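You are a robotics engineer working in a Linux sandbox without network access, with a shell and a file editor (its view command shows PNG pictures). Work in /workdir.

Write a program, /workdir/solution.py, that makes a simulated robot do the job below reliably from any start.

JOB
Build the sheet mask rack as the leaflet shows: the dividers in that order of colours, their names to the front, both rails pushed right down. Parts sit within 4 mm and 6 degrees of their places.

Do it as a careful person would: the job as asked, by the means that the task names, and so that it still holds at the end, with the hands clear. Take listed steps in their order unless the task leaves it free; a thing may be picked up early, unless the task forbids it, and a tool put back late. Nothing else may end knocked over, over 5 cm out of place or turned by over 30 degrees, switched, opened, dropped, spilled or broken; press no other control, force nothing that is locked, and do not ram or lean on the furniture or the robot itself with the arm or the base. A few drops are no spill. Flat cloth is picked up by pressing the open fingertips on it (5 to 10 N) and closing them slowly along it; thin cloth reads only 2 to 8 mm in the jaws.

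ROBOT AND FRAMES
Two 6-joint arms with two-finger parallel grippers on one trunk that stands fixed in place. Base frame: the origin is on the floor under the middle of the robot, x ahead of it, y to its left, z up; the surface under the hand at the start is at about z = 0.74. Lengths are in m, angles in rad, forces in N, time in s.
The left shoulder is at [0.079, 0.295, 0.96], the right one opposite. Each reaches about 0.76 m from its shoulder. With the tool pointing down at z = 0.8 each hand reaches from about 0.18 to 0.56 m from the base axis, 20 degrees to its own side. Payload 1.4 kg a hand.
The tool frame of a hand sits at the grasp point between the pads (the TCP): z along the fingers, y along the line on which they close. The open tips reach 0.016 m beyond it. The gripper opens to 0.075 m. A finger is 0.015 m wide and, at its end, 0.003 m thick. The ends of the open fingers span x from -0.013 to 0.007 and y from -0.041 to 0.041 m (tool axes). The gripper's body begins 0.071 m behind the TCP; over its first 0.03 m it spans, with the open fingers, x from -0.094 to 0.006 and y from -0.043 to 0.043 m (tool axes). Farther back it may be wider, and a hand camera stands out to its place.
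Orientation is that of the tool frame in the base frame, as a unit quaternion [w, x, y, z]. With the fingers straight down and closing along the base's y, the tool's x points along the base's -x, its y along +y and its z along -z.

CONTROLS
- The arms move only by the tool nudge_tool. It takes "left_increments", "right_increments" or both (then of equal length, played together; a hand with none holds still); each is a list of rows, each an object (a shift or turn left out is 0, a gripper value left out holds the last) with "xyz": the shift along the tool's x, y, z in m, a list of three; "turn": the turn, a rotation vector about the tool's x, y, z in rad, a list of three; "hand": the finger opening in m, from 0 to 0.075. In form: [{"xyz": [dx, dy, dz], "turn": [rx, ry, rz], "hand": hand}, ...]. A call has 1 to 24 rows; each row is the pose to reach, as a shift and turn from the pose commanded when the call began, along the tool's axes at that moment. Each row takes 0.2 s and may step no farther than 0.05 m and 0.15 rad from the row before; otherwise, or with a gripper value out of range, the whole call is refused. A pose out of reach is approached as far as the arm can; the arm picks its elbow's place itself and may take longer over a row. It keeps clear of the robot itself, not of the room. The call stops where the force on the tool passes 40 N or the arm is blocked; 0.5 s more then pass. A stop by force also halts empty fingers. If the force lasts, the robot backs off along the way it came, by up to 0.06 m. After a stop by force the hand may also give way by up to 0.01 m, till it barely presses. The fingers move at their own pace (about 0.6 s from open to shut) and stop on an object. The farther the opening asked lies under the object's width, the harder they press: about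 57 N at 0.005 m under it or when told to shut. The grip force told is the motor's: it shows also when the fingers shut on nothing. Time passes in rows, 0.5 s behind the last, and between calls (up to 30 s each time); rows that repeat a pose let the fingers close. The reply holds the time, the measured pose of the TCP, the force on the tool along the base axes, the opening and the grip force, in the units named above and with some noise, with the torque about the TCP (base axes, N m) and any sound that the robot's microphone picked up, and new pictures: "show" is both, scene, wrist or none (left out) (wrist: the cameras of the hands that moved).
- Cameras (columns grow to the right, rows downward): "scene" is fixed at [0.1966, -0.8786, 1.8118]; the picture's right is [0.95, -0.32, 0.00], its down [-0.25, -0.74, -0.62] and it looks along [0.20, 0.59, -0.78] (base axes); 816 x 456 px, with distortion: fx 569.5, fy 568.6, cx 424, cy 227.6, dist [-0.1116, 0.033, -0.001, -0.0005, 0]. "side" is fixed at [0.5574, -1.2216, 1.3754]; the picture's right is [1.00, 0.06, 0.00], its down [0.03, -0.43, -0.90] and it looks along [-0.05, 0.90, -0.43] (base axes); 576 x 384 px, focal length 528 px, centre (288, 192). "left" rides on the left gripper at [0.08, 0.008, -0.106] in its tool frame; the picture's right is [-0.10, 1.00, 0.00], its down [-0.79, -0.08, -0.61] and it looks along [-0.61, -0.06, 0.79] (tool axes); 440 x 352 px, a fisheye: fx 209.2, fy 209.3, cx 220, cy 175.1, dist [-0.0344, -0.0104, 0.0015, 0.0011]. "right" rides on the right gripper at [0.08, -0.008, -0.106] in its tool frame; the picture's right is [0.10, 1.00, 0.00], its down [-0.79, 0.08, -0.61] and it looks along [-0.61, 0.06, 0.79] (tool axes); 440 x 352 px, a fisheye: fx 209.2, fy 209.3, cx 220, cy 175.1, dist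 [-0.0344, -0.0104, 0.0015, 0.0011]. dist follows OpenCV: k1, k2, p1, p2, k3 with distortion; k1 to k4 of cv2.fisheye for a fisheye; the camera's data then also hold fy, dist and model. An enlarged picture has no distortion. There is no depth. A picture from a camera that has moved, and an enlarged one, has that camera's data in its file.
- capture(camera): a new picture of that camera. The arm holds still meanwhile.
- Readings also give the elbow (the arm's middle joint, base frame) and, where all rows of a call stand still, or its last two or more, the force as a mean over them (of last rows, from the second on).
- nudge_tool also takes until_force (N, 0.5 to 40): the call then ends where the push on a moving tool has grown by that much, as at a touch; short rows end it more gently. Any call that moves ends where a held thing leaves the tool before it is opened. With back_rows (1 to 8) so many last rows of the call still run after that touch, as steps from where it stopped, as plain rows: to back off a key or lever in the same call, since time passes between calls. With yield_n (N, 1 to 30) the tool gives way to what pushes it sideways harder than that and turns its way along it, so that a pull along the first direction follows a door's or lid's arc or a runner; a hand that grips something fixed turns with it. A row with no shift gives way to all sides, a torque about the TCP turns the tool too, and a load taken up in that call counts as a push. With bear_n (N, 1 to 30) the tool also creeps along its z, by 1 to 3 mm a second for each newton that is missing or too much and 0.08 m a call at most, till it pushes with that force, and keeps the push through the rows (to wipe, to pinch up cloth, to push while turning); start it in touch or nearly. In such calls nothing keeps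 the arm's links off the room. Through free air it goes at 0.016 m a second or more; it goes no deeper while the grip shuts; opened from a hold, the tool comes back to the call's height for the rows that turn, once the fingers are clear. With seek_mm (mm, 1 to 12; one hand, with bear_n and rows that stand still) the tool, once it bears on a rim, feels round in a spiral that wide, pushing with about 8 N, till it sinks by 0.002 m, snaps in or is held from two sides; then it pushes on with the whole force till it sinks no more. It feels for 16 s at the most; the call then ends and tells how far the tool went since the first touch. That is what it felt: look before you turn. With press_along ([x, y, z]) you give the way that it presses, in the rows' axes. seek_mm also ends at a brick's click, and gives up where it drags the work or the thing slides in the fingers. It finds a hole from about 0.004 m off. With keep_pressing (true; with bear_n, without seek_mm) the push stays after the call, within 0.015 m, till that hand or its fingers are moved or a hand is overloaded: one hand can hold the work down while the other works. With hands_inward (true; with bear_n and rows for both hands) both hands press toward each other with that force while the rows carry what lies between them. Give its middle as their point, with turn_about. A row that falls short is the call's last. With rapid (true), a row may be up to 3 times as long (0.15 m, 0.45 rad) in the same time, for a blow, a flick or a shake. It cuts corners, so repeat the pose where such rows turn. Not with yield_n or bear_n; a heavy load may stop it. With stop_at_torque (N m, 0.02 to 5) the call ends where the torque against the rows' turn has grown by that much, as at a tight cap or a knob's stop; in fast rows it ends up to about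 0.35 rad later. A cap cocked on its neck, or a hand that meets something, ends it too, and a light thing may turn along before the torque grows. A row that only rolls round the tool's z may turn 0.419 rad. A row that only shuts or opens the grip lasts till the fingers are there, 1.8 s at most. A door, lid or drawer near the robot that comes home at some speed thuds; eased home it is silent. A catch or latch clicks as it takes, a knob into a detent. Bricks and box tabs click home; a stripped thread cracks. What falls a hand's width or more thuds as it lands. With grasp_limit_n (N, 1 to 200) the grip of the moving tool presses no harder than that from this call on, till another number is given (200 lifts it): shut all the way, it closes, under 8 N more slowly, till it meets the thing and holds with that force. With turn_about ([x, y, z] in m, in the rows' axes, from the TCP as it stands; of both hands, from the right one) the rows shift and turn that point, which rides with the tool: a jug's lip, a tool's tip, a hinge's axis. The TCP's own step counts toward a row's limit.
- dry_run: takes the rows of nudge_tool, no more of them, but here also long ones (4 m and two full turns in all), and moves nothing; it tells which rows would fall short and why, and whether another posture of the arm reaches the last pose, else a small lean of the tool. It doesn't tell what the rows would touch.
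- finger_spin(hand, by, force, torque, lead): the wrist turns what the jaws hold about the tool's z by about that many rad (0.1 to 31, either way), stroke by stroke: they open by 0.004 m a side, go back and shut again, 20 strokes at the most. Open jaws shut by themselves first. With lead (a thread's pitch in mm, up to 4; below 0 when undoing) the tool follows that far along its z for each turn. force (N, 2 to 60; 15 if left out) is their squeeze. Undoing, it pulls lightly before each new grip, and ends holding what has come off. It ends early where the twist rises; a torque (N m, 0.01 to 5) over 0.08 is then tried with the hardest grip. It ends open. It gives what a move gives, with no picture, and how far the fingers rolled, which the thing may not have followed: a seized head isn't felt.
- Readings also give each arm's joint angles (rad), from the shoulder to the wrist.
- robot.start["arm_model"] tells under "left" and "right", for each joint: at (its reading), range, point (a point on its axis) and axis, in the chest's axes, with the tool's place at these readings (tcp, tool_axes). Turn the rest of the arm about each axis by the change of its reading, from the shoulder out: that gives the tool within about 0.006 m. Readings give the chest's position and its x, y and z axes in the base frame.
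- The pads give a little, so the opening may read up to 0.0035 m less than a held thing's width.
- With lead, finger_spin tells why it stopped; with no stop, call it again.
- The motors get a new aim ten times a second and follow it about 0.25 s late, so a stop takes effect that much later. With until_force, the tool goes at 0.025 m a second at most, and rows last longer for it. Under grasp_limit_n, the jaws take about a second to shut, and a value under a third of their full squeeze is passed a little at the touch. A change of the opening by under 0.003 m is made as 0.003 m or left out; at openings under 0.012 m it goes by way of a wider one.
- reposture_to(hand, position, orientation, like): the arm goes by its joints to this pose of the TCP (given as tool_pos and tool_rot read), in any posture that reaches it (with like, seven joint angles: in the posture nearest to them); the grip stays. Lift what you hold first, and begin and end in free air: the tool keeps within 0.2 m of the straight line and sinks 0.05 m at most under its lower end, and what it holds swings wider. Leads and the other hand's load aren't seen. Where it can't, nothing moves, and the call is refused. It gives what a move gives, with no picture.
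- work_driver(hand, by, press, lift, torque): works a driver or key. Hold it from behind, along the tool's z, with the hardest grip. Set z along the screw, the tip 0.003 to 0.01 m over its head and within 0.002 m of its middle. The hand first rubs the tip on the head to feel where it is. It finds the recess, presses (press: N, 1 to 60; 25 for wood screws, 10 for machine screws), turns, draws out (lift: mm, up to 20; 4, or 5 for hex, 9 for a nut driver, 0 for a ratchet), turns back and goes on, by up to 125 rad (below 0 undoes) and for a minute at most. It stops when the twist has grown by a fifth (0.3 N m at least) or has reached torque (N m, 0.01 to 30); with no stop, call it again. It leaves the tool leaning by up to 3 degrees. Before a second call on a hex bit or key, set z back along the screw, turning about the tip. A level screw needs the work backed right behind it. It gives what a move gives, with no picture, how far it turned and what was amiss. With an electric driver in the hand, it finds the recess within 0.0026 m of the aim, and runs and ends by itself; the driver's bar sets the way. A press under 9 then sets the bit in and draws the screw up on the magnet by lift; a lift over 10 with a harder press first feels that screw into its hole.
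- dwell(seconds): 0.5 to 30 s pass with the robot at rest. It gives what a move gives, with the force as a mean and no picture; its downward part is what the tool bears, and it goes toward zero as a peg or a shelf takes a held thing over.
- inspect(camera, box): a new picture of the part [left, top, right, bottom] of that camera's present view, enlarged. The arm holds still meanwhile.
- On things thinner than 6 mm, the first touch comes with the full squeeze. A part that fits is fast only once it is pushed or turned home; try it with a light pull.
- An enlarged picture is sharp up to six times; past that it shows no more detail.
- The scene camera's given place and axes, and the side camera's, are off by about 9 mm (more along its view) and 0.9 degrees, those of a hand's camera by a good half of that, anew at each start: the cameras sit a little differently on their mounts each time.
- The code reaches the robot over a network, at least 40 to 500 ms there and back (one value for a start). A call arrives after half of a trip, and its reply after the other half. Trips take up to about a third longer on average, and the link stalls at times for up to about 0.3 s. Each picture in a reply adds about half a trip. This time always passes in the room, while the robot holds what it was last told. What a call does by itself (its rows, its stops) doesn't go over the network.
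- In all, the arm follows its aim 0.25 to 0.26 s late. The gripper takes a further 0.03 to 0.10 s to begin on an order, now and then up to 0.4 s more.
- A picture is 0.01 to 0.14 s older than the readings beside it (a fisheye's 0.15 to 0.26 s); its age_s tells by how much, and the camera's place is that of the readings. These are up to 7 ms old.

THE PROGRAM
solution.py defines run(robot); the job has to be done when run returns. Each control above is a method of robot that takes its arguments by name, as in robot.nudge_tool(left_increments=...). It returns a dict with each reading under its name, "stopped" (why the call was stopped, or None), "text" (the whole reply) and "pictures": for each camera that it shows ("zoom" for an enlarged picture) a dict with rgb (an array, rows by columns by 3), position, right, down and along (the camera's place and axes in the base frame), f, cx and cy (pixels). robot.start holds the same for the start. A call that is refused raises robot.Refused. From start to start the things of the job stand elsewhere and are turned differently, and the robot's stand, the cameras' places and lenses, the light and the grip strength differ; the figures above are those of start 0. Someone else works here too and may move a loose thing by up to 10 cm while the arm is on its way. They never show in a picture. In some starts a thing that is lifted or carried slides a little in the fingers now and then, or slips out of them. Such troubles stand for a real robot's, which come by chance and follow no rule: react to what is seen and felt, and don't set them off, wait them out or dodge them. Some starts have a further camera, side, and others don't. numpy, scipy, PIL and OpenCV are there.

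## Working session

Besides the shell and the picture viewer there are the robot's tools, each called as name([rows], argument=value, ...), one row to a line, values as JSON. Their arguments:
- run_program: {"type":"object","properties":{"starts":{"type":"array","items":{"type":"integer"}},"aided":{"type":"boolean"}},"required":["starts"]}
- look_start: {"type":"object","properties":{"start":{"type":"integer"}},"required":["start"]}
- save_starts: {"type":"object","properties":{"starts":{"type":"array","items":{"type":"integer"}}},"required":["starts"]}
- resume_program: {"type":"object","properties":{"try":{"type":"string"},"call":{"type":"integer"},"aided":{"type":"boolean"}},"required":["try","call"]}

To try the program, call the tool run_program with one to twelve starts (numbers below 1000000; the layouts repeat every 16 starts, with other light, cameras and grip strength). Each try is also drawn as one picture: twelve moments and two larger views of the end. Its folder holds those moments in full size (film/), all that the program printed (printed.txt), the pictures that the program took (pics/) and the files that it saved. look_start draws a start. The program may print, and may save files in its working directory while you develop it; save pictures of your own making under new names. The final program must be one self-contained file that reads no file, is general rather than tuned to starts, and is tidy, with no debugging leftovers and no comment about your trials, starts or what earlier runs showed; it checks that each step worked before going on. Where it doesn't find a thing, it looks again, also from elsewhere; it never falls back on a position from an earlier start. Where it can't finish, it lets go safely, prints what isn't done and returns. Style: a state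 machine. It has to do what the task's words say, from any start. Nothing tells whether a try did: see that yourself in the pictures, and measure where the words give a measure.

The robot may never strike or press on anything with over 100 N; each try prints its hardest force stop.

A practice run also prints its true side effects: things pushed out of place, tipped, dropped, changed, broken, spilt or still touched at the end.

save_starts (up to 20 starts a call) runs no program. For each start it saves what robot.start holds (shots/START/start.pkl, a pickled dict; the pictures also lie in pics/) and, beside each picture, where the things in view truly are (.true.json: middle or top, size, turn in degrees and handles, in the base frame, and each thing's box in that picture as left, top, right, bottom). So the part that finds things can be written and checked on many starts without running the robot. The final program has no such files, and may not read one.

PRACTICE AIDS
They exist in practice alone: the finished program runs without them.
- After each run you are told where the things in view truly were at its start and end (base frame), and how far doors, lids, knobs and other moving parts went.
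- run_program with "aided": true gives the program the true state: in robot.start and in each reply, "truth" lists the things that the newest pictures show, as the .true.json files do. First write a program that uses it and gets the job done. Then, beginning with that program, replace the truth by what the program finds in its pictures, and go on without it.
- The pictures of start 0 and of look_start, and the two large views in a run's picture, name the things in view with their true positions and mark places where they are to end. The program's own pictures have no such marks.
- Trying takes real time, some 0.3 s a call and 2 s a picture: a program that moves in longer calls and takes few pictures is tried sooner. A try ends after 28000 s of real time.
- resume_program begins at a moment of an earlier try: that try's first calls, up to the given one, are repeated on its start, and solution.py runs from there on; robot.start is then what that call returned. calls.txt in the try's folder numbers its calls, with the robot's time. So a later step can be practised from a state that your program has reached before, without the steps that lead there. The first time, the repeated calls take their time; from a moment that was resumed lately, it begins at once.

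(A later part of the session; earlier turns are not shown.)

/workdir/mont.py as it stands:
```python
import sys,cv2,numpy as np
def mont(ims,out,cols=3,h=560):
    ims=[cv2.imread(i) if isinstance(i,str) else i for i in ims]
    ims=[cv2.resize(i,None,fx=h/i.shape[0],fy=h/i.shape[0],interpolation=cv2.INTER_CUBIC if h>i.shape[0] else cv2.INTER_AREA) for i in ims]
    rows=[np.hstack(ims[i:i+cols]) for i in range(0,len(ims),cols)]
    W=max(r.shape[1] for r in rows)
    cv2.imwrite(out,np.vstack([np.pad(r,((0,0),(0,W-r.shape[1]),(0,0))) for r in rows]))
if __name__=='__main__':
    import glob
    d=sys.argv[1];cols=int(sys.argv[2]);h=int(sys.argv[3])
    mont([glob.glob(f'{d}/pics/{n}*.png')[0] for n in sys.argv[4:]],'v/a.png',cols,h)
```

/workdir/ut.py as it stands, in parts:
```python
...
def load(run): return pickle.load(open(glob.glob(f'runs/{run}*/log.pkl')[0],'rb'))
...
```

```bash
cd /workdir && sed -n 301,570p src/g_job.py
```

```text
        @cache
        def setting(arm, pull):
            with nearer(cell.base, pull):
                return [holds + self.rate_setting(arm, grips, berth).max(0) for berth in self.berths()]

        def trouble(pulls):
            return sum(20 * MM + pull + 0.1 * (stand.drawn + pull + 5 * MM > MOST_OUT_OF_PLACE)
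                       for stand, pull in zip(stands, pulls) if pull)

        for pulls in sorted(itertools.product(PULLS, PULLS), key=trouble):
            if part.parent is cell.base and pulls[0] != pulls[1]:
                continue
            choice = choose_grasp(cell, part, {arm: picking(arm, pulls[0]) for arm in cell.arms.values()},
                                  *({arm: setting(arm, pulls[1])[i] for arm in cell.arms.values()} for i in (0, -1)))
            if choice:
                self.arm, self.grasp = choice
                self.pulls = {stand: pull + 5 * MM for stand, pull in zip(stands, pulls) if pull}
                return self.draw_nearer if self.pulls else self.pick
        raise Setback(f"neither hand can bring the {part.name} to its place")

    def draw_nearer(self):
        for stand, pull in self.pulls.items():
            self.slide(stand, -pull)
        return self.plan

    def pick(self):
        arm, part = self.arm, self.part
        self.reach_for(arm, part, self.grasp, part.wide)
        part.local = upright(part.local)
        if not arm.take(part):
            part.known = False
            raise Setback(f"the fingers missed the {part.name}")
        self.move(arm, shifted(arm.pose, EZ * 30 * MM), pace=8 * MM)
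        return self.carry

    def carry(self):
        """Decides how the part gets to its seat: straight, by the other hand or by the front groove."""
        cell, part, arm = self.cell, self.part, self.arm
        grip, (grips, holds) = invert(part.local), grips_for(part)
        for self.berth in self.berths():
            if self.rate_setting(arm, grip[None], self.berth, LEEWAY).max() > -np.inf:
                return self.approach
            taking = holds + self.rate_setting(cell.other(arm), grips, self.berth, LEEWAY / 2).max(0)
            self.handover = choose_handover(cell, part, arm, grip, taking)
            if self.handover:
                return self.hand_over
        return self.put_back

    def hand_over(self):
        cell, part, giver = self.cell, self.part, self.arm
        taker, (take, place) = cell.other(giver), self.handover
        back = part.shape.backed_off(take[None])[0]
        self.make_room(giver, [place @ invert(part.local)])
        self.travel(giver, place @ invert(part.local))
        taker.grip(part.wide)
        face = transform(part.pose, part.shape.face)
        self.travel(taker, *vantage(cell, taker, face, -np.sign(part.pose[0, 0]) * part.pose[:3, 0]))
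        self.sight_load(giver)
        if hand_gaps(invert(part.local)[None], take[None]) < HANDS_APART / 2:
            return self.carry
        self.travel(taker, part.pose @ back)
        self.sight_load(giver)
        self.move(taker, part.pose @ back, part.pose @ take, pace=12 * MM)
        self.sight_load(giver)
        self.check(taker, taker.home_in(part.pose @ take, spread(1, 1)))
        if not taker.take(part):
            raise Setback(f"the fingers missed the {part.name}")
        self.arm = taker
        self.let_go(giver, part)
        return self.carry

    def put_back(self):
        """Stands the part in a tray, to grip it anew or to be rid of it."""
        cell, part, arm = self.cell, self.part, self.arm
        if part.is_rail:
            places = [(tray, RAIL_IN_TRAY @ frame(turn=EZ * turn))
                      for tray in cell.trays.values() if not cell.riders(tray) for turn in (0, np.pi)]
        else:
            places = [(tray, slot) for tray in cell.trays.values() for slot in cell.free_slots(tray, tray.shape.used)]
        grip = invert(part.local)[None]
        merits = [rate(cell, arm, part, tray.pose @ place, grip, part.narrow, LEEWAY)[0] for tray, place in places]
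        if max(merits, default=-np.inf) == -np.inf:
            raise Setback(f"there is no place to put the {part.name} down")
        tray, place = places[np.argmax(merits)]

        def above(height):
            return shifted(tray.pose @ place @ invert(part.local), EZ * height * MM)

        self.make_room(arm, [above(0)])
        self.travel(arm, above(50))
        for height in (28, 22):
            self.look([arm], tray)
            self.check(arm, arm.home_in(above(height), spread(0.7, 0.5)))
        arm.move(above(-6), pace=2.5 * MM, until_force=self.touch)
        if arm.pose[2, 3] > above(9)[2, 3]:
            raise Setback(f"the {part.name} does not go into the {tray.name}")
        part.parent, part.local = tray, place
        self.let_go(arm, part)
        return self.next_part

    def approach(self):
        """Brings the part near its seat and the other hand's camera to where it sees both."""
        cell, part, arm = self.cell, self.part, self.arm
        watcher, grip = cell.other(arm), invert(part.local)
        turn = int(self.rate_setting(arm, grip[None], self.berth, LEEWAY).argmax())
        self.way = turn if part.is_rail else 1 if transform(grip, EZ * -30 * MM)[1] > 0 else -1
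        goal = self.releases(self.berth)[turn] @ grip
        near = shifted(goal, cell.base.pose[:3, :3] @ part.waiting)
        self.make_room(arm, [goal, near])
        self.travel(arm, near)
        side = cell.base.pose[:3, :3] @ [-1, np.sign(part.seat[1, 3]), 0]
        with arm.hand.imagined_at(shifted(goal, EZ * 18 * MM)):
            poses = vantage(cell, watcher, transform(part.pose, part.shape.face), side, [near, goal @ BACK_OFF])
        self.travel(watcher, *poses)
        self.watcher, self.tries = watcher, 0
        return self.align

    def align(self):
        part, arm = self.part, self.arm
        tolerance = spread([1.3, 0.7, 2] if part.is_rail else [0.8, 1.3, 2], [1, 1.2, 0.6])
        for _ in range(6):
            if not self.sees_part(self.look_at_rack()):
                raise Setback(f"the {part.name} is not seen in the hand")
            if self.rate_setting(arm, invert(part.local)[None], self.berth, 1.5 * LEEWAY).max() == -np.inf:
                return self.carry
            (hover, *_), lead = self.way_in()
            miss = np.abs(difference(hover @ lead, part.pose @ lead))
            if (miss < tolerance).all():
                break
            if miss[3:].max() > 15 * DEG:
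                return self.approach
            self.check(arm, arm.home_in(hover @ invert(part.local), spread(0.7, 0.5)))
            if arm.fell_short:
                raise Setback(f"the {arm.side} arm does not reach the {part.name}'s place")
        return self.insert

    def insert(self):
        """Lowers the part along its way in; a plate that sticks on the last stretch gets a second push.

        A rail is far enough in once it has caught all the ears and lies over the notches.
        """
        base, part, arm = self.cell.base, self.part, self.arm
        start = invert(base.pose) @ arm.pose
        for first in (1, -2):
            arm.move(*(self.way_in()[0][first:] @ invert(part.local)), pace=2.5 * MM, until_force=self.touch)
            self.check(arm)
            seen = self.sees_part(self.look_at_rack())
            gap = part.height_above(base.pose @ self.berth) if seen else np.inf
            if part.is_rail or not 2 * MM < gap < 12 * MM:
                break
        outward = abs(transform(invert(base.pose) @ part.pose, EZ * RAIL_TEETH)[1]) - abs(part.seat[1, 3])
        if -5 * MM < gap < part.play or part.is_rail and 0 < gap < RAIL_CAUGHT and outward < 1 * MM:
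            return self.release
        self.move(arm, shifted(arm.pose, EZ * 8 * MM), base.pose @ start, pace=4 * MM)
        self.tries += 1
        if self.tries > 3:
            raise Setback(f"the {part.name} does not go in")
        return self.align

    def release(self):
        """Lets go. A seated plate is tipped to the back of its play, so that all stand alike for the rails."""
        base, part, arm = self.cell.base, self.part, self.arm
        part.attach(base)
        if not part.is_rail and self.for_good:
            arm.load = None
            arm.grip(part.narrow)
            push = arm.width / 2 - part.shape.high[0] + MOST_SWAY * (arm.pose[2, 3] - part.pose[2, 3])
            self.move(arm, shifted(arm.pose, push * base.pose[:3, 0]), pace=3 * MM, rest=2)
        self.let_go(arm, part)
        self.tries = 0
        return self.press if part.is_rail else self.verify

    def press(self):
        """Pushes a rail right down with the closed fingertips."""
        cell, part = self.cell, self.part
        part.local, self.berth = shifted(part.seat, EX * np.median(cell.sways())), part.seat
        grips, holds = grips_for(part)
        spots = part.lowered([0, 1, 12 + 9], 5) @ grips
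        arm, spot = self.best_grip(cell.base, spots, lambda arm: holds + 3 * (arm is self.arm), 0, LEEWAY)
        self.arm, self.watcher = arm, self.watcher if arm is self.arm else None
        self.reach_for(arm, cell.base, spot, 0)
        arm.move(shifted(cell.base.pose @ spot, -EZ * (12 + self.touch) * MM), pace=2.5 * MM, until_force=self.touch)
        self.move(arm, cell.base.pose @ spot, cell.base.pose @ spot @ BACK_OFF, pace=10 * MM)
        return self.verify

    def verify(self):
        """Checks that the part has gone home. One that has not is pressed harder or set anew."""
        part = self.part
        self.arm.grip(part.wide)
        gap = self.cell.gap_under(self.look_at_rack(), part, self.berth)
        part.placed = gap < part.play and self.for_good
        self.tries += 1
        if gap < part.play:
            return self.next_part
        if part.is_rail and part.known and self.tries < 3:
            return self.press
        raise Setback(f"the {part.name} has not gone home")

    def straighten(self):
        """Stands a leaning plate upright with a slow, light pinch; rails take the others along."""
        cell, plate = self.cell, self.stray_plate()
        self.nudges += 1
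        grips, holds = grips_for(plate)
        arm, grip = self.best_grip(plate, grips, lambda arm: grips[:, 2, 3] / (20 * MM) + np.minimum(holds, 0.5), plate.wide, LEEWAY)
        self.reach_for(arm, plate, grip, plate.wide)
        arm.grip(0, force=3)
        plate.local = upright(plate.local)
        self.let_go(arm, plate)
        self.look([arm], cell.base)
        return self.next_part

    def recover(self):
        """Draws both hands back and surveys the table anew."""
        self.tries = 0
        for arm in self.cell.arms.values():
            if arm.load and not arm.feels(arm.load):
                arm.load.known, arm.load = False, None
            if not arm.load and self.part:
                arm.grip(max(arm.width, self.part.narrow + 8 * MM))
            if clearance(self.cell, arm, [arm.pose])[0] < 25 * MM:
                arm.move(shifted(arm.pose, EZ * 35 * MM) if arm.load else arm.pose @ BACK_OFF, pace=8 * MM)
        for arm in self.cell.arms.values():
            self.park(arm)
        return self.survey

    def tidy_up(self):
        """Puts back what was drawn far, and stands the rack upright."""
        for stand in self.cell.stands:
            if stand.drawn > MOST_OUT_OF_PLACE and self.cell.setbacks < 4:
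                self.slide(stand, stand.drawn - MOST_OUT_OF_PLACE / 2)
        return self.straighten if self.stray_plate() else self.look_over

    def look_over(self):
        """Checks from both sides that the rails are right down and that the rack is upright."""
        cell = self.cell
        for side, rail in cell.rails.items():
            arm = cell.arms[side]
            views = self.look_from(arm, cell.base, transform(rail.seat, rail.shape.face), [-0.5, arm.sign, 0])
            rail.placed, rail.known = cell.gap_under(views, rail, rail.seat) < rail.play, True
        return self.finish if all(part.placed for part in cell.parts) and not self.stray_plate() else self.next_part

    def finish(self):
        """Puts down what is still held, takes the hands away and tells what is not done."""
        cell = self.cell
        if self.arm and self.arm.load:
            with suppress(*self.failures):
                self.put_back()
        for arm in cell.arms.values():
            with suppress(*self.failures):
                if arm.load:
                    self.park(arm)
                    arm.move(shifted(arm.pose, -EZ * 0.22), pace=5 * MM, until_force=8)
                    self.let_go(arm, arm.load)
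                self.park(arm)
        missing = [part.name for part in cell.parts if not part.placed]
        if missing:
            print("Not in place:", ", ".join(missing))
        elif abs(np.median(cell.sways())) > LEANING:
            print("The rack is built, but it still leans.")
        else:
            print("The rack is built.")


def run(robot):
    Job(robot).run()
```

```bash
cd /workdir && cat rp.py && cat dev/wrap.py && cat summ.sh && ls runs/ | tail -20 && ls runs/024_start71 && sed -n 1,5p runs/024_start71/trace.txt
```

```text
"""offline replay of looks. python3 rp.py RUN call... -> v/a.png with overlays of the re-run looks that contain those calls"""
import glob,sys,time,pickle,os
_s=''.join(open(f).read() for f in sorted(glob.glob('/workdir/src/*.py')))+open('/workdir/dev/wrap.py').read()
open('/workdir/_dev.py','w').write(_s+"\n_STOP_AFTER=''\n_RESUME=None\n")
import _dev
from _dev import *
from mont import mont
def rundir(r): return sorted(glob.glob(f'/workdir/runs/{r}*'))[0]
class Replay:
    class Refused(Exception): pass
    def __init__(s,run):
        s.dir=rundir(run);s.log=pickle.load(open(s.dir+'/log.pkl','rb'));s.start=s.log['start'];s.n=0
        for k in('left','right'): s.start['pictures'][k]['rgb']=np.zeros((352,440,3),np.uint8)
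        s.job=Job(s);s.cell=s.job.cell
        keys=[(n,k) for n,(_,_,r) in sorted(s.log['calls'].items()) for k in sorted(r.get('pictures') or {})]
        files=sorted(glob.glob(s.dir+'/pics/*.png'),key=lambda f:(int(os.path.basename(f).split('_')[0]),f))
        s.files=dict(zip(keys,files[len(files)-len(keys):]))
    def reply(s,n):
        name,kw,r=s.log['calls'][n];r=dict(r)
        if r.get('pictures'):
            r['pictures']={k:dict(p,rgb=cv2.imread(s.files[n,k])[:,:,::-1].copy()) for k,p in r['pictures'].items()}
        return r
    def __getattr__(s,name):
        def call(**kw):
            s.n+=1;assert s.log['calls'][s.n][0]==name,(s.n,name,s.log['calls'][s.n][0]);return s.reply(s.n)
        return call
    def at(s,n,looks=None):
        """the last snapshot taken before call n"""
        c=[x for x in s.log['snaps'] if x[0]<n and (looks is None or x[1].startswith('cell.')==looks)][-1]
        _dev._restore(s.job,c[3]);s.n=c[0];return c
    def relook(s,n):
        c=s.at(n,True);O=_dev._objects(s.job)
        dec=lambda v:[dec(x) for x in v] if isinstance(v,list) else O[v[1]] if isinstance(v,tuple) and v[0]=='@ref' else v
        a,k=c[2];views=[];view=s.cell.view
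        def spy(*b,**c): views.append(view(*b,**c));return views[-1]
        s.cell.view=spy
        try: res=getattr(s.cell,c[1][5:])(*[dec(x) for x in a],**k)
        finally: del s.cell.view
        return c[1],res,views
    def overlay(self,v,**k):
        B=self.cell.bodies();return _dev._draw(v,B,[b for b in B if not isinstance(b.shape,PalmShape) and not (isinstance(b.shape,FingerShape) and b.parent is not v.camera.parent)],**k)
if __name__=='__main__':
    R=Replay(sys.argv[1]);ims=[]
    for n in map(int,sys.argv[2:]):
        name,res,views=R.relook(n);print(n,name,bool(res))
        ims+=[R.overlay(v) for v in views]
    mont(ims,'/workdir/v/a.png',2 if len(ims)<5 else 3,760 if len(ims)<5 else 600)


# ======== development only ========
import pickle as _pk, time as _time, traceback as _tb, copy as _copy
np.set_printoptions(precision=2, suppress=True, linewidth=220)


def _objects(job):
    c = job.cell
    named = {"job": job, "cell": c, "base": c.base}
    for b in [*c.trays.values(), *c.parts]:
        named[b.name] = b
    for a in c.arms.values():
        named.update({a.side + " arm": a, a.hand.name: a.hand, a.camera.name: a.camera,
                      a.side + " f0": a.fingers[0], a.side + " f1": a.fingers[1]})
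    return named


def _snapshot(job):
    named = _objects(job); ids = {id(o): n for n, o in named.items()}
    def enc(v):
        if id(v) in ids: return ("@ref", ids[id(v)])
        if isinstance(v, Counter): return ("@counter", [(enc(k), x) for k, x in v.items()])
        if isinstance(v, list): return [enc(x) for x in v]
        if isinstance(v, set): return ("@set", [enc(x) for x in v])
        if isinstance(v, dict): return ("@dict", [(enc(k), enc(x)) for k, x in v.items()])
        if isinstance(v, tuple) and v and id(v[0]) in ids: return ("@tuple", [enc(x) for x in v])
        if isinstance(v, View) or callable(v): return None
        return _copy.deepcopy(v)
    skip = {"robot", "shape", "kinematics", "lens", "seat", "wide", "narrow", "depth", "waiting", "Refused", "random", "failures"}
    snap = {n: {k: enc(v) for k, v in vars(o).items() if k not in skip and not callable(v)} for n, o in named.items()}
    for t in job.cell.trays.values():
        snap[t.name]["slots_seen_used"] = enc(set(t.shape.used))
    return snap


def _restore(job, snap):
    named = _objects(job)
    def dec(v):
        if isinstance(v, tuple) and len(v) == 2 and isinstance(v[0], str):
            if v[0] == "@ref": return named[v[1]]
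            if v[0] == "@counter": return Counter({dec(k): x for k, x in v[1]})
            if v[0] == "@tuple": return tuple(dec(x) for x in v[1])
            if v[0] == "@set": return {dec(x) for x in v[1]}
            if v[0] == "@dict": return {dec(k): dec(x) for k, x in v[1]}
        if isinstance(v, list): return [dec(x) for x in v]
        return _copy.deepcopy(v)
    for n, d in snap.items():
        for k, v in d.items():
            if k != "touch" and not callable(getattr(named[n], k, None)): setattr(named[n], k, dec(v))
    for t in job.cell.trays.values():
        used = frozenset(vars(t).pop("slots_seen_used", ()))
        if used != t.shape.used: t.shape = TrayShape(used)


def _strip(reply):
    r = dict(reply)
    if r.get("pictures"):
        r["pictures"] = {k: {a: b for a, b in p.items() if a != "rgb"} for k, p in r["pictures"].items()}
    return r


class _Recorder:
    def __init__(s, robot):
        s.real, s.start, s.Refused = robot, robot.start, robot.Refused
        s.log = {"start": _strip(robot.start), "calls": {}, "snaps": []}
        s.n, s.truth, s.t = 0, {}, 0
        s.note(robot.start)

    def note(s, r):
        t = r.get("truth")
        if t:
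            s.truth = t
        s.t = r.get("t", s.t)

    def __getattr__(s, name):
        def call(**kw):
            r = getattr(s.real, name)(**kw)
            s.n += 1
            s.log["calls"][s.n] = (name, kw, _strip(r))
            s.note(r)
            far = [k for k in r if "out of reach" in k or "clear of" in k]
            if r["stopped"] or far or r.get("heard"):
                print("   call", s.n, "STOP" if r["stopped"] else "", (r["stopped"] or "")[:80], far and (far, r[far[0]]) or "", r.get("heard", ""))
            return r
        return call


def _draw(view, bodies, targets, s=2, gain=1.3):
    im = cv2.resize(np.clip(view.rgb[:, :, ::-1] * gain, 0, 255).astype(np.uint8), None, fx=s, fy=s, interpolation=cv2.INTER_CUBIC)
    for t in targets:
        tr = Traces(view, t, bodies)
        if not len(tr.weight): continue
        o, st = tr.search(8); ok = agreement(o, st, np.zeros(len(o)), 1.0).max(1) / 0.25
        for p, k, g in zip(tr.pixels, tr.kind, ok):
            c = (0, 255, 0) if g > .6 else (0, 255, 255) if g > .3 else (0, 0, 255)
            if k == SEAM: c = (255, 255, 0) if g > .5 else (255, 0, 255)
            cv2.circle(im, tuple(np.round(((p + .5) * s - .5) * 16).astype(int)), 12, c, -1, cv2.LINE_AA, 4)
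    return im


def _desc(g):
    return 'y%+.0f z%.0f h%+d l%+.0f' % (g[1, 3] * 1e3, g[2, 3] * 1e3, np.sign(g[1, 0]), np.degrees(np.arcsin(-g[2, 0])))


def _instrument(job, rec):
    """Snapshots and one line of print for every state and look."""
    cell = job.cell
    def wrap_state(name):
        inner = getattr(job, name)
        def state(*a, **k):
            rec.log["snaps"].append((rec.n, name, (), _snapshot(job)))
            if name == "next_part" and _STOP_AFTER and job.part and job.part.placed and job.part.name.startswith(_STOP_AFTER):
                return None
            if name == "recover" and (cell.setbacks > 4 or rec.n > 1100):
                print("dev: gave up"); return None
            held = job.part and isinstance(getattr(job.part.parent, "shape", None), PalmShape)
            print("%3d t%.0f cpu%.0f %s %s %s %s" % (rec.n, rec.t, _time.process_time(), name.upper(), job.part.name if job.part else "", job.arm.side if job.arm else "",
                  _desc(invert(job.part.local)) if held else _desc(job.grasp) if name == "pick" else
                  {s.name: round(d / MM) for s, d in job.pulls.items()} if name == "draw_nearer" else ""), flush=True)
            return inner(*a, **k)
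        state.__name__ = name
        setattr(job, name, state)
    for name in _STATES:
        if hasattr(job, name): wrap_state(name)
    def wrap_look(name):
        inner = getattr(cell, name)
        def look(*a, **k):
            names = {id(o): n for n, o in _objects(job).items()}
            enc = lambda v: [enc(x) for x in v] if isinstance(v, list) else ("@ref", names[id(v)]) if id(v) in names else v
            rec.log["snaps"].append((rec.n, "cell." + name, ([enc(x) for x in a], k), _snapshot(job)))
            before = {b: b.pose for b in [cell.base, *cell.trays.values(), *(x.hand for x in cell.arms.values())]}
            loads = {x.load: x.load.local for x in cell.arms.values() if x.load}
            views, view = [], cell.view
            def spy(*b, **c):
                views.append(view(*b, **c)); return views[-1]
            cell.view = spy
            try: result = inner(*a, **k)
            finally: del cell.view
            msg = "      %d %s %s" % (rec.n, name, "ok" if result or name == "find_rail" and a[1].known else "-" if name == "take_stock" else "FAIL")
            for b, p in before.items():
                d = difference(p, b.pose)
                if np.abs(d).max() > 1e-6: msg += " %s %.1f/%.1f" % (b.name.replace("left ", "L").replace("right ", "R"), np.linalg.norm(d[:3]) / MM, np.linalg.norm(d[3:]) / DEG)
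            for b, p in loads.items():
                d = difference(p, b.local); msg += " load %.1f/%.1f" % (np.linalg.norm(d[:3]) / MM, np.linalg.norm(d[3:]) / DEG)
            if name != "calibrate":
                targets = [b for b in cell.bodies() if not isinstance(b.shape, GRIPPER)]
                for v in views[-2 if name == "look" else -1:]:
                    stand = [x for x in a if isinstance(x, Body)]
                    if name == 'find_rail': msg += ' at ' + str(difference(RAIL_IN_TRAY, a[1].local) / spread(1, 1))
                    if stand: msg += " [%s %.0f %.2f]" % (v.camera.name[0], *support([v], cell.bodies(), cell.fixtures(stand[0])))
                    for b in loads: msg += " (%.0f %.2f)" % support([v], cell.bodies(), [b])
            if job.part and job.part.known and name == "look" and a[1] is cell.base:
                msg += " off " + str(difference(cell.base.pose @ job.part.seat, job.part.pose) / spread(1, 1))
            if name == "look" and a[1] is cell.base and all(p.placed for p in cell.plates):
                msg += " sway " + " ".join("%.1f" % s for s in cell.sways() / MM)
            print(msg, flush=True)
            return result
        setattr(cell, name, look)
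    for name in _LOOKS:
        if hasattr(cell, name): wrap_look(name)


_STATES = ("survey next_part plan pick carry hand_over approach align insert release press verify search draw_nearer recover "
           "tidy_up look_over straighten put_back retrieve finish").split()
_LOOKS = "calibrate locate take_stock look look_at_load find_rail".split()


def run(robot):
    rec = _Recorder(robot)
    if _RESUME:
        old = _pk.load(open(_RESUME[0] + "/log.pkl", "rb"))
        rec.start = old["start"]; rec.log["start"] = old["start"]; rec.n = _RESUME[1]
        for k, p in rec.start["pictures"].items():
            if k in ("left", "right"): p["rgb"] = np.zeros((352, 440, 3), np.uint8)
    job = Job(rec)
    _instrument(job, rec)
    import sys as _sys
    out, _sys.stdout = _sys.stdout, open("trace.txt", "w")
    try:
        if _RESUME:
            n, name, _, snap = [s for s in old["snaps"] if s[0] == _RESUME[1] and not s[1].startswith("cell.")][0]
            _restore(job, snap)
            survey, first = job.survey, getattr(job, _RESUME[2] if len(_RESUME) > 2 else name)
            def once():
                job.survey = survey
                return first
            job.survey = once
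        job.run()
    except Exception:
        print(_tb.format_exc())
    finally:
        rec.log["snaps"].append((rec.n, "end", (), _snapshot(job)))
        _pk.dump(rec.log, open("log.pkl", "wb"))
        _sys.stdout.close(); _sys.stdout = out
        import re as _re
        lines = open("trace.txt").read().splitlines()
        for l in [l for l in lines if not _re.match(r"\s*(\d+ (t\d|\w+ (ok|-))|call \d+ STOP stopped in row \d+ \(\w+ hand\): the force on the tool changed)", l)][-8:]: print(l[:130])
#!/bin/bash
# summ.sh RUN : oddities of each start's trace
for d in runs/$1*; do echo "== $d $(tail -2 $d/trace.txt | tr '\n' ' ' | cut -c1-90)"; grep -v "^ *[0-9]* t[0-9]* cpu\| ok\|take_stock -\|STOP stopped in row [0-9]* ([a-z]* hand): the force on the tool changed\|rack is built" $d/trace.txt | cut -c1-150 | head -${2:-14}; grep -c "" /dev/null >/dev/null; grep -o "DRAW_NEARER.*\|PUT_BACK.*\|STRAIGHTEN\|HAND_OVER\|SEARCH.*" $d/trace.txt | sed 's/ *$//' | sort | uniq -c | tr -s ' ' | tr '\n' ';'; echo; done
021_start19
022_start19
023_start27
023_start29
023_start30
023_start32
023_start38
023_start44
024_start29
024_start37
024_start45
024_start49
024_start50
024_start63
024_start67
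024_start68
024_start71
024_start72
024_start73
024_start74
calls.txt
film
film.png
log.pkl
pics
printed.txt
solution.py
trace.txt
  0 t0 cpu1 SURVEY   
      2 calibrate ok
      4 locate ok base 77.7/1.5 Rhand 2.5/1.2 [r 507 0.99]
      7 locate ok Rtray 78.0/16.2 Rhand 0.0/1.7 [r 128 0.98]
      8 take_stock - Rhand 2.8/0.6 [r 443 0.98]
```

```bash
cd /workdir && awk '$1>=100 && $1<=260 || /call/' runs/024_start71/trace.txt | cut -c1-200 | sed -n 1,90p
```

```text
   call 59 STOP stopped in row 12 (right hand): the force on the tool changed by as much as was   
   call 76 STOP stopped in row 7 (right hand): the force on the tool changed by as much as was a  
      103 look ok base 2.5/0.2 Rhand 0.9/0.2 Lhand 1.7/0.4 load 0.6/0.3 [l 358 0.97] (98 0.95) [r 423 0.98] (73 0.95) off [-2.64  5.36 20.27  3.08 -0.11 -0.05]
      107 look ok base 0.4/0.1 Rhand 1.0/0.3 Lhand 0.2/0.2 load 0.6/0.1 [l 373 0.97] (98 0.97) [r 420 0.99] (73 0.93) off [ 0.45  2.81 23.46  3.23 -0.07 -0.21]
107 t192 cpu49 INSERT back plate right y-16 z96 h+1 l-45
      110 look ok base 0.9/0.1 Rhand 1.0/0.1 Lhand 1.5/0.3 load 6.3/3.1 [l 370 0.95] (71 0.93) [r 448 0.98] (60 0.92) off [-0.03  0.12  0.56 -0.92  0.02  0.06]
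110 t198 cpu50 RELEASE back plate right y-16 z99 h+1 l-48
114 t205 cpu50 VERIFY back plate right 
      117 look ok base 0.5/0.0 Rhand 2.8/0.2 Lhand 0.4/0.1 [l 443 0.96] [r 639 0.94] off [-0.27  0.23  0.01 -0.    3.88 -0.  ]
117 t207 cpu51 NEXT_PART back plate right 
117 t207 cpu51 PLAN olive divider right 
117 t207 cpu52 PICK olive divider left y+30 z56 h-1 l-45
      121 look ok Ltray 7.0/0.6 Lhand 11.6/2.2 [l 462 0.91]
      123 look ok Ltray 0.3/0.1 Lhand 2.3/0.7 [l 438 0.93]
      125 look ok Ltray 0.8/0.1 Lhand 2.6/0.6 [l 404 0.95]
129 t233 cpu55 CARRY olive divider left y+29 z57 h-1 l-45
129 t233 cpu55 HAND_OVER olive divider left y+29 z57 h-1 l-45
      134 look_at_load ok Lhand 4.5/2.0 load 36.7/6.0 (88 0.89)
      136 look_at_load ok Lhand 2.1/1.1 load 0.3/0.6 (95 0.74)
      138 look_at_load ok Lhand 5.1/1.9 load 1.0/0.9 (70 0.66)
143 t268 cpu61 CARRY olive divider right y-45 z76 h+1 l-45
143 t268 cpu61 APPROACH olive divider right y-45 z76 h+1 l-45
145 t277 cpu62 ALIGN olive divider right y-45 z76 h+1 l-45
      147 look ok base 1.2/0.1 Rhand 1.1/0.4 Lhand 4.1/1.0 load 17.5/8.2 [l 375 0.97] (93 0.91) [r 417 0.98] (103 0.95) off [-26.09   5.09  65.14  -9.26   0.27   0.22]
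147 t277 cpu64 CARRY olive divider right y-60 z52 h+1 l-53
147 t277 cpu64 APPROACH olive divider right y-60 z52 h+1 l-53
149 t286 cpu66 ALIGN olive divider right y-60 z52 h+1 l-53
      151 look ok base 1.1/0.0 Rhand 2.4/0.2 Lhand 1.0/0.3 load 0.8/0.0 [l 209 0.93] (136 0.94) [r 396 0.97] (104 0.95) off [-168.27   -0.1    50.75   -0.59    0.42    0.21]
      155 look ok base 2.2/0.1 Rhand 2.5/0.9 Lhand 2.4/0.1 load 0.3/0.1 [l 227 0.91] (134 0.96) [r 441 0.98] (102 0.96) off [-128.01    0.72   26.39    2.22   -3.67    0.25]
      159 look ok base 1.8/0.2 Rhand 3.8/1.0 Lhand 2.3/0.2 load 0.2/0.1 [l 226 0.91] (135 0.96) [r 439 0.98] (101 0.95) off [-128.48    0.43   26.65    2.27   -3.29    0.58]
   call 161 STOP stopped in row 2 (right hand): the arm was blocked (forearm on something outside  
161 t301 cpu70 RECOVER olive divider right y-60 z51 h+1 l-53
165 t315 cpu70 SURVEY olive divider right y-60 z51 h+1 l-53
      169 look ok base 1.1/0.2 Lhand 1.5/0.2 load 0.0/0.0 [l 561 0.94] (0 0.00) off [-206.09 -202.05  154.56  -41.75  -41.2    81.56]
      171 look ok Ltray 2.4/0.1 Lhand 2.6/0.2 load 0.0/0.0 [l 392 0.98] (0 0.00)
      172 take_stock - Lhand 1.0/0.1 load 0.0/0.0 [l 392 0.99] (0 0.00)
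173 t334 cpu72 CARRY olive divider right y-60 z51 h+1 l-53
173 t334 cpu72 APPROACH olive divider right y-60 z51 h+1 l-53
177 t349 cpu74 ALIGN olive divider right y-60 z51 h+1 l-53
      179 look ok base 1.1/0.0 Rhand 6.6/2.1 Lhand 0.9/0.2 load 9.2/7.4 [l 186 0.85] (148 0.92) [r 421 0.96] (103 0.94) off [-172.25   -3.89   36.45   -6.85    2.08   -0.05]
   call 180 STOP stopped in row 5 (right hand): the arm was blocked; the commanded pose is now th  
180 t353 cpu76 RECOVER olive divider right y-62 z52 h+1 l-61
185 t370 cpu76 SURVEY olive divider right y-62 z52 h+1 l-61
      188 look ok base 1.2/0.1 Lhand 1.0/0.2 load 0.0/0.0 [l 564 0.94] (0 0.00) off [-199.91 -202.05  154.05  -47.52  -46.81   79.59]
      190 look ok Ltray 1.0/0.1 Lhand 1.6/0.1 load 0.0/0.0 [l 390 0.98] (0 0.00)
      191 take_stock - Lhand 1.6/0.1 load 0.0/0.0 [l 381 0.98] (0 0.00)
192 t387 cpu78 CARRY olive divider right y-62 z52 h+1 l-61
192 t387 cpu78 APPROACH olive divider right y-62 z52 h+1 l-61
196 t404 cpu80 ALIGN olive divider right y-62 z52 h+1 l-61
      198 look ok base 0.2/0.1 Rhand 0.7/0.1 Lhand 2.3/0.3 load 3.9/3.0 [l 185 0.88] (154 0.96) [r 367 0.97] (99 0.97) off [-167.27   -1.31   46.52   -3.51    0.46    0.15]
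   call 199 STOP stopped in row 4 (right hand): the arm was blocked; the commanded pose is now th  
199 t408 cpu81 RECOVER olive divider right y-63 z52 h+1 l-64
204 t424 cpu81 SURVEY olive divider right y-63 z52 h+1 l-64
      207 look ok base 0.6/0.1 Lhand 1.1/0.3 load 0.0/0.0 [l 565 0.95] (0 0.00) off [-196.21 -201.71  155.29  -49.87  -49.08   78.56]
      209 look ok Ltray 0.7/0.0 Lhand 1.1/0.2 load 0.0/0.0 [l 398 0.98] (0 0.00)
      210 take_stock - Lhand 0.2/0.1 load 0.0/0.0 [l 399 0.98] (0 0.00)
211 t442 cpu84 CARRY olive divider right y-63 z52 h+1 l-64
211 t442 cpu84 HAND_OVER olive divider right y-63 z52 h+1 l-64
      216 look_at_load ok Rhand 2.8/0.5 load 0.5/0.3 (128 0.95)
      219 look_at_load ok Rhand 2.2/0.5 load 0.1/0.1 (119 0.96)
      221 look_at_load ok Rhand 1.2/0.2 load 0.3/0.2 (96 0.94)
225 t475 cpu86 CARRY olive divider left y+30 z55 h+1 l+30
225 t475 cpu86 HAND_OVER olive divider left y+30 z55 h+1 l+30
      232 look_at_load ok Lhand 4.5/0.5 load 0.5/0.3 (117 0.93)
      236 look_at_load ok Lhand 4.9/1.3 load 1.0/1.6 (67 0.84)
      238 look_at_load ok Lhand 2.7/1.0 load 0.6/0.5 (48 0.83)
243 t516 cpu89 CARRY olive divider right y-45 z76 h+1 l-45
243 t516 cpu89 APPROACH olive divider right y-45 z76 h+1 l-45
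246 t530 cpu91 ALIGN olive divider right y-45 z76 h+1 l-45
      248 look ok base 0.4/0.0 Rhand 0.5/0.5 Lhand 3.4/0.4 load 8.4/2.8 [l 414 0.99] (122 0.95) [r 432 0.98] (92 0.94) off [-26.04  -2.24  53.77  -3.77   0.93   0.24]
      252 look ok base 2.5/0.2 Rhand 1.6/0.4 Lhand 2.8/0.2 load 0.7/0.3 [l 437 0.98] (122 0.95) [r 496 0.94] (88 0.93) off [-1.68  5.35 22.88  3.21  0.08  0.12]
      256 look ok base 0.2/0.0 Rhand 0.5/0.1 Lhand 0.6/0.1 load 0.1/0.1 [l 443 0.99] (122 0.95) [r 500 0.96] (88 0.94) off [-0.93  2.35 22.67  3.11  0.09  0.08]
      260 look ok base 0.4/0.0 Rhand 0.5/0.1 Lhand 0.7/0.1 load 0.1/0.0 [l 443 0.99] (122 0.95) [r 514 0.94] (88 0.95) off [-0.56  1.7  22.42  3.12  0.2  -0.3 ]
   call 555 STOP stopped in row 9 (right hand): the force on the tool changed by as much as was a  
   call 595 STOP stopped in row 9 (right hand): the force on the tool changed by as much as was a  
```

View /workdir/runs/024_start71/film.png

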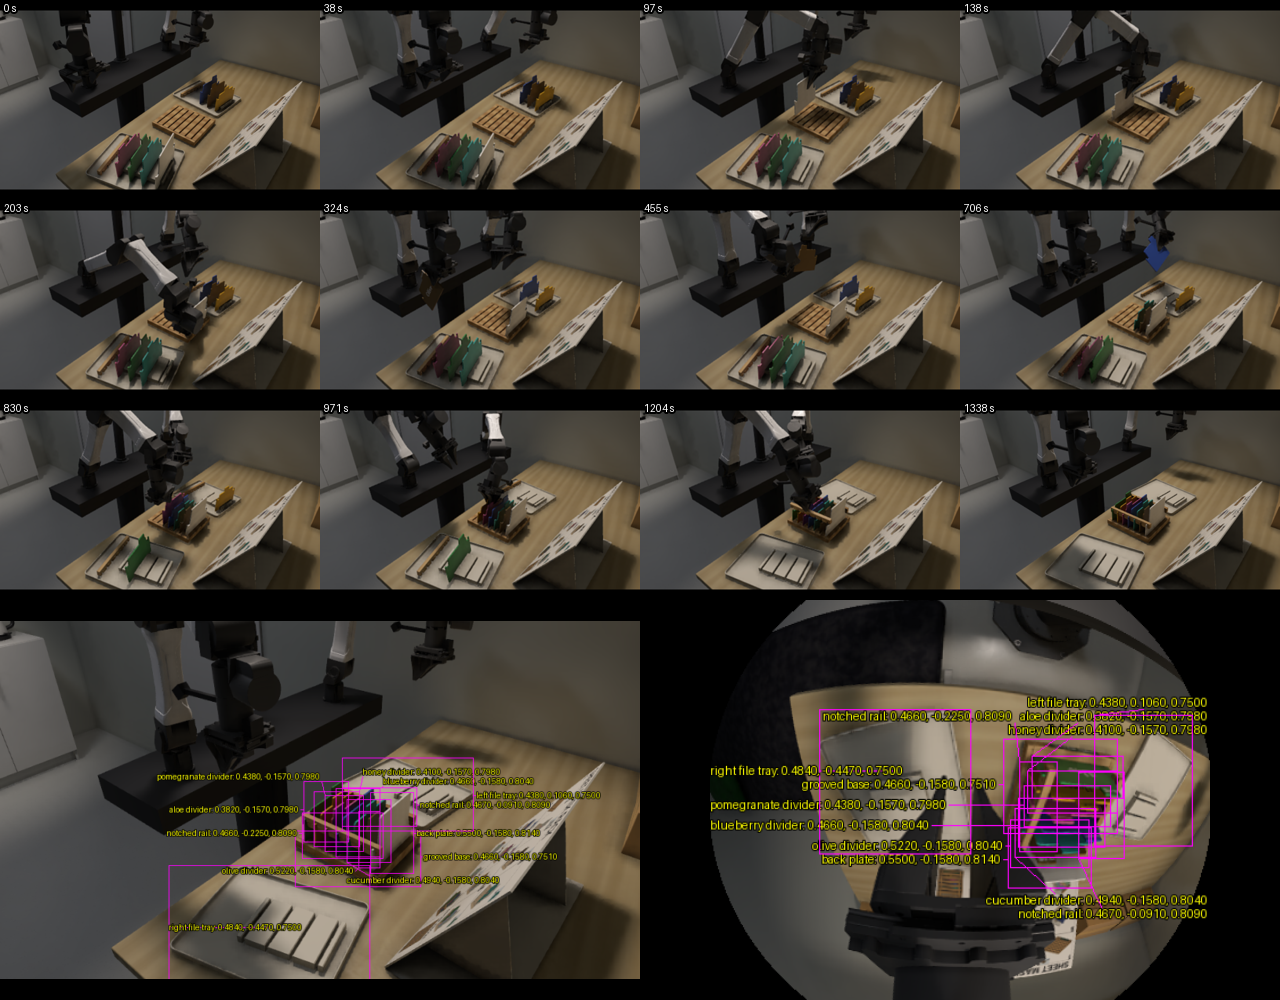

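```bash
cd /workdir && python3 rp.py 024_start71 155 159 179 && python3 - <<'E'
import pickle,numpy as np
np.set_printoptions(precision=3,suppress=True,linewidth=200)
L=pickle.load(open('runs/024_start71/log.pkl','rb'))
for n in list(range(148,163))+[176,177,180,196,199]:
    name,kw,r=L['calls'][n]
    if name=='nudge_tool':
        print(n,list(kw)[0][:5],len(list(kw.values())[0]),np.array(r['right_tool_pos']),np.array(r['right_force']),np.array(r['right_joint angles']),r['right_elbow'],(r['stopped'] or '')[:200])
print(L['calls'][161][2]['text'])
E
```

```text
155 cell.look True
159 cell.look True
179 cell.look True
148 right 10 [ 0.352 -0.213  0.846] [ 0.9  0.6 -0.3] [-0.237  0.607  0.     2.089  0.782  0.696  1.155] [0.2262, -0.3401, 1.1769] 
149 left_ 9 [ 0.352 -0.213  0.846] [ 1.1 -0.3  0.1] [-0.237  0.607  0.     2.091  0.782  0.696  1.155] [0.2262, -0.3401, 1.1769] 
152 right 8 [ 0.389 -0.215  0.817] [0.  1.1 3. ] [-0.229  0.787  0.     1.946  0.707  0.63   1.134] [0.262, -0.3472, 1.146] 
153 right 5 [ 0.386 -0.215  0.816] [1.2 2.  4.3] [-0.23   0.787  0.     1.955  0.703  0.63   1.14 ] [0.262, -0.3472, 1.146] 
156 right 5 [ 0.384 -0.214  0.812] [1.2 2.2 6.6] [-0.232  0.801  0.     1.955  0.707  0.632  1.143] [0.2641, -0.348, 1.1439] 
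157 right 5 [ 0.384 -0.215  0.813] [2.  3.8 8.6] [-0.232  0.808  0.     1.943  0.73   0.632  1.131] [0.2651, -0.3486, 1.143] 
160 right 5 [ 0.382 -0.216  0.81 ] [ 2.   4.3 11.8] [-0.237  0.801  0.     1.969  0.693  0.632  1.134] [0.264, -0.349, 1.1438] 
161 right 5 [ 0.39  -0.217  0.81 ] [-0.3  2.   1.9] [-0.236  0.792  0.     1.963  0.646  0.637  1.133] [0.262, -0.3491, 1.1452] stopped in row 2 (right hand): the arm was blocked (forearm on something outside); the commanded pose is now the measured one
162 right 6 [ 0.384 -0.217  0.843] [ 0.1  0.7 -1. ] [-0.237  0.707  0.     1.955  0.799  0.639  1.133] [0.246, -0.3451, 1.1611] 
176 left_ 20 [ 0.349 -0.213  0.838] [-0.3  0.2  0.2] [-0.244  0.644  0.     2.093  0.778  0.684  1.154] [0.2331, -0.343, 1.171] 
177 left_ 12 [ 0.349 -0.213  0.838] [-0.6  0.3 -0.6] [-0.244  0.644  0.     2.093  0.778  0.684  1.154] [0.2331, -0.343, 1.171] 
180 right 8 [ 0.37  -0.215  0.823] [ 1.4 -0.3  0.3] [-0.251  0.806  0.     1.963  0.813  0.593  1.065] [0.2641, -0.3521, 1.1429] stopped in row 5 (right hand): the arm was blocked; the commanded pose is now the measured one
196 left_ 13 [ 0.354 -0.214  0.846] [-1.   0.2  0.1] [-0.262  0.712  0.     2.037  0.857  0.588  1.038] [0.246, -0.3501, 1.16] 
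199 right 8 [ 0.368 -0.215  0.826] [ 0.3 -0.9 -0.1] [-0.264  0.855  0.     1.936  0.873  0.532  0.986] [0.2719, -0.3569, 1.1329] stopped in row 4 (right hand): the arm was blocked; the commanded pose is now the measured one
t: 300.8
left_tool_pos: [0.2747, -0.0981, 0.9561]
left_tool_rot: [0.219, -0.343, 0.848, -0.341]
left_force: [0.3, 0.0, 0.1]
left_wrist_torque: [0.01, 0.02, 0.0]
left_grip_width: 0.0173
left_finger_force: 0.0
left_joint angles: [1.119, 0.089, 0.0, 2.112, 0.173, 1.936, 1.738]
left_elbow: [0.079, 0.2609, 1.223]
right_tool_pos: [0.39, -0.2175, 0.8097]
right_tool_rot: [-0.297, 0.605, 0.649, 0.353]
right_force: [-0.3, 2.0, 1.9]
right_wrist_torque: [-0.03, -0.15, 0.02]
right_grip_width: 0.0032
right_finger_force: 54.4
right_joint angles: [-0.236, 0.792, 0.0, 1.963, 0.646, 0.637, 1.133]
right_elbow: [0.262, -0.3491, 1.1452]
right joints allow a turn about the tool's z of: [0.873, -3.316]
the right forearm leant on something, up to 47 N
chest position: [-0.0, -0.0, 0.9601]
chest axes: [[1.0, 0.0, 0.0001], [0.0, 1.0, -0.0002], [-0.0001, 0.0002, 1.0]]
hardest press of base, trunk or arm so far: 47 N
stops so far: 1
stopped in row 2 (right hand): the arm was blocked (forearm on something outside); the commanded pose is now the measured one
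```

View /workdir/v/a.png

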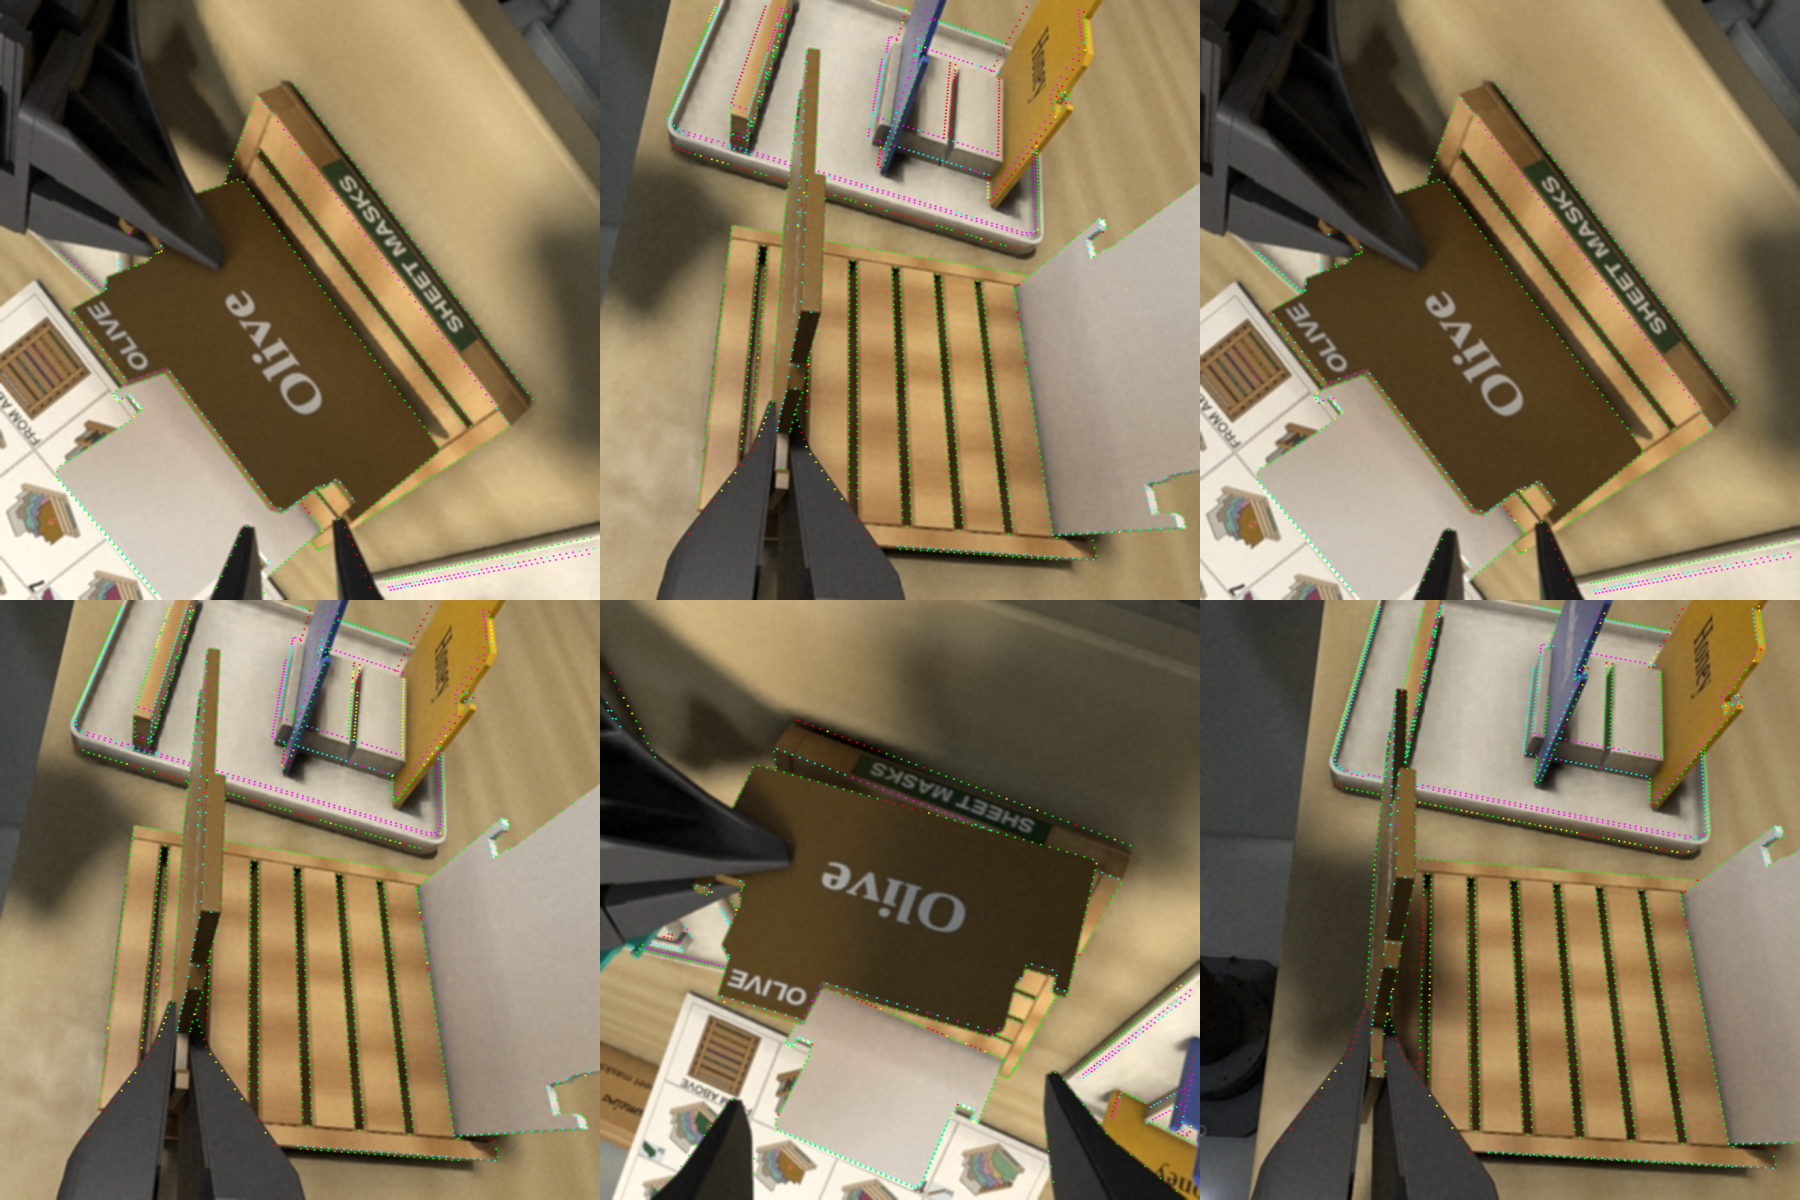

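```bash
cd /workdir && python3 - <<'E'
import pickle,numpy as np,glob,re
# any mention of leaning / hardest press in all recent runs
for d in sorted(glob.glob('runs/02[34]*')):
    L=pickle.load(open(d+'/log.pkl','rb'))
    out=[]
    for n,(name,kw,r) in L['calls'].items():
        t=r.get('text','')
        for l in t.splitlines():
            if 'leant' in l or 'lean' in l or 'brush' in l or 'touch' in l: out.append((n,l[:90]))
    last=L['calls'][max(L['calls'])][2]['text']
    print(d,[l for l in last.splitlines() if 'hardest' in l],out[:8])
E
```

```text
runs/023_start27 [] []
runs/023_start29 [] []
runs/023_start30 [] []
runs/023_start32 [] []
runs/023_start38 [] []
runs/023_start44 [] []
runs/024_start29 [] []
runs/024_start37 [] []
runs/024_start45 [] []
runs/024_start49 [] []
runs/024_start50 [] []
runs/024_start63 [] []
runs/024_start67 [] []
runs/024_start68 [] []
runs/024_start71 ['hardest press of base, trunk or arm so far: 47 N'] [(152, 'the right forearm leant on something, up to 17 N'), (153, 'the right forearm leant on something, up to 22 N'), (156, 'the right forearm leant on something, up to 28 N'), (157, 'the right forearm leant on something, up to 37 N'), (160, 'the right forearm leant on something, up to 47 N'), (161, 'the right forearm leant on something, up to 47 N'), (162, 'the right forearm leant on something, up to 11 N'), (180, 'the right forearm leant on something, up to 64 N')]
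runs/024_start72 [] []
runs/024_start73 [] []
runs/024_start74 [] []
```

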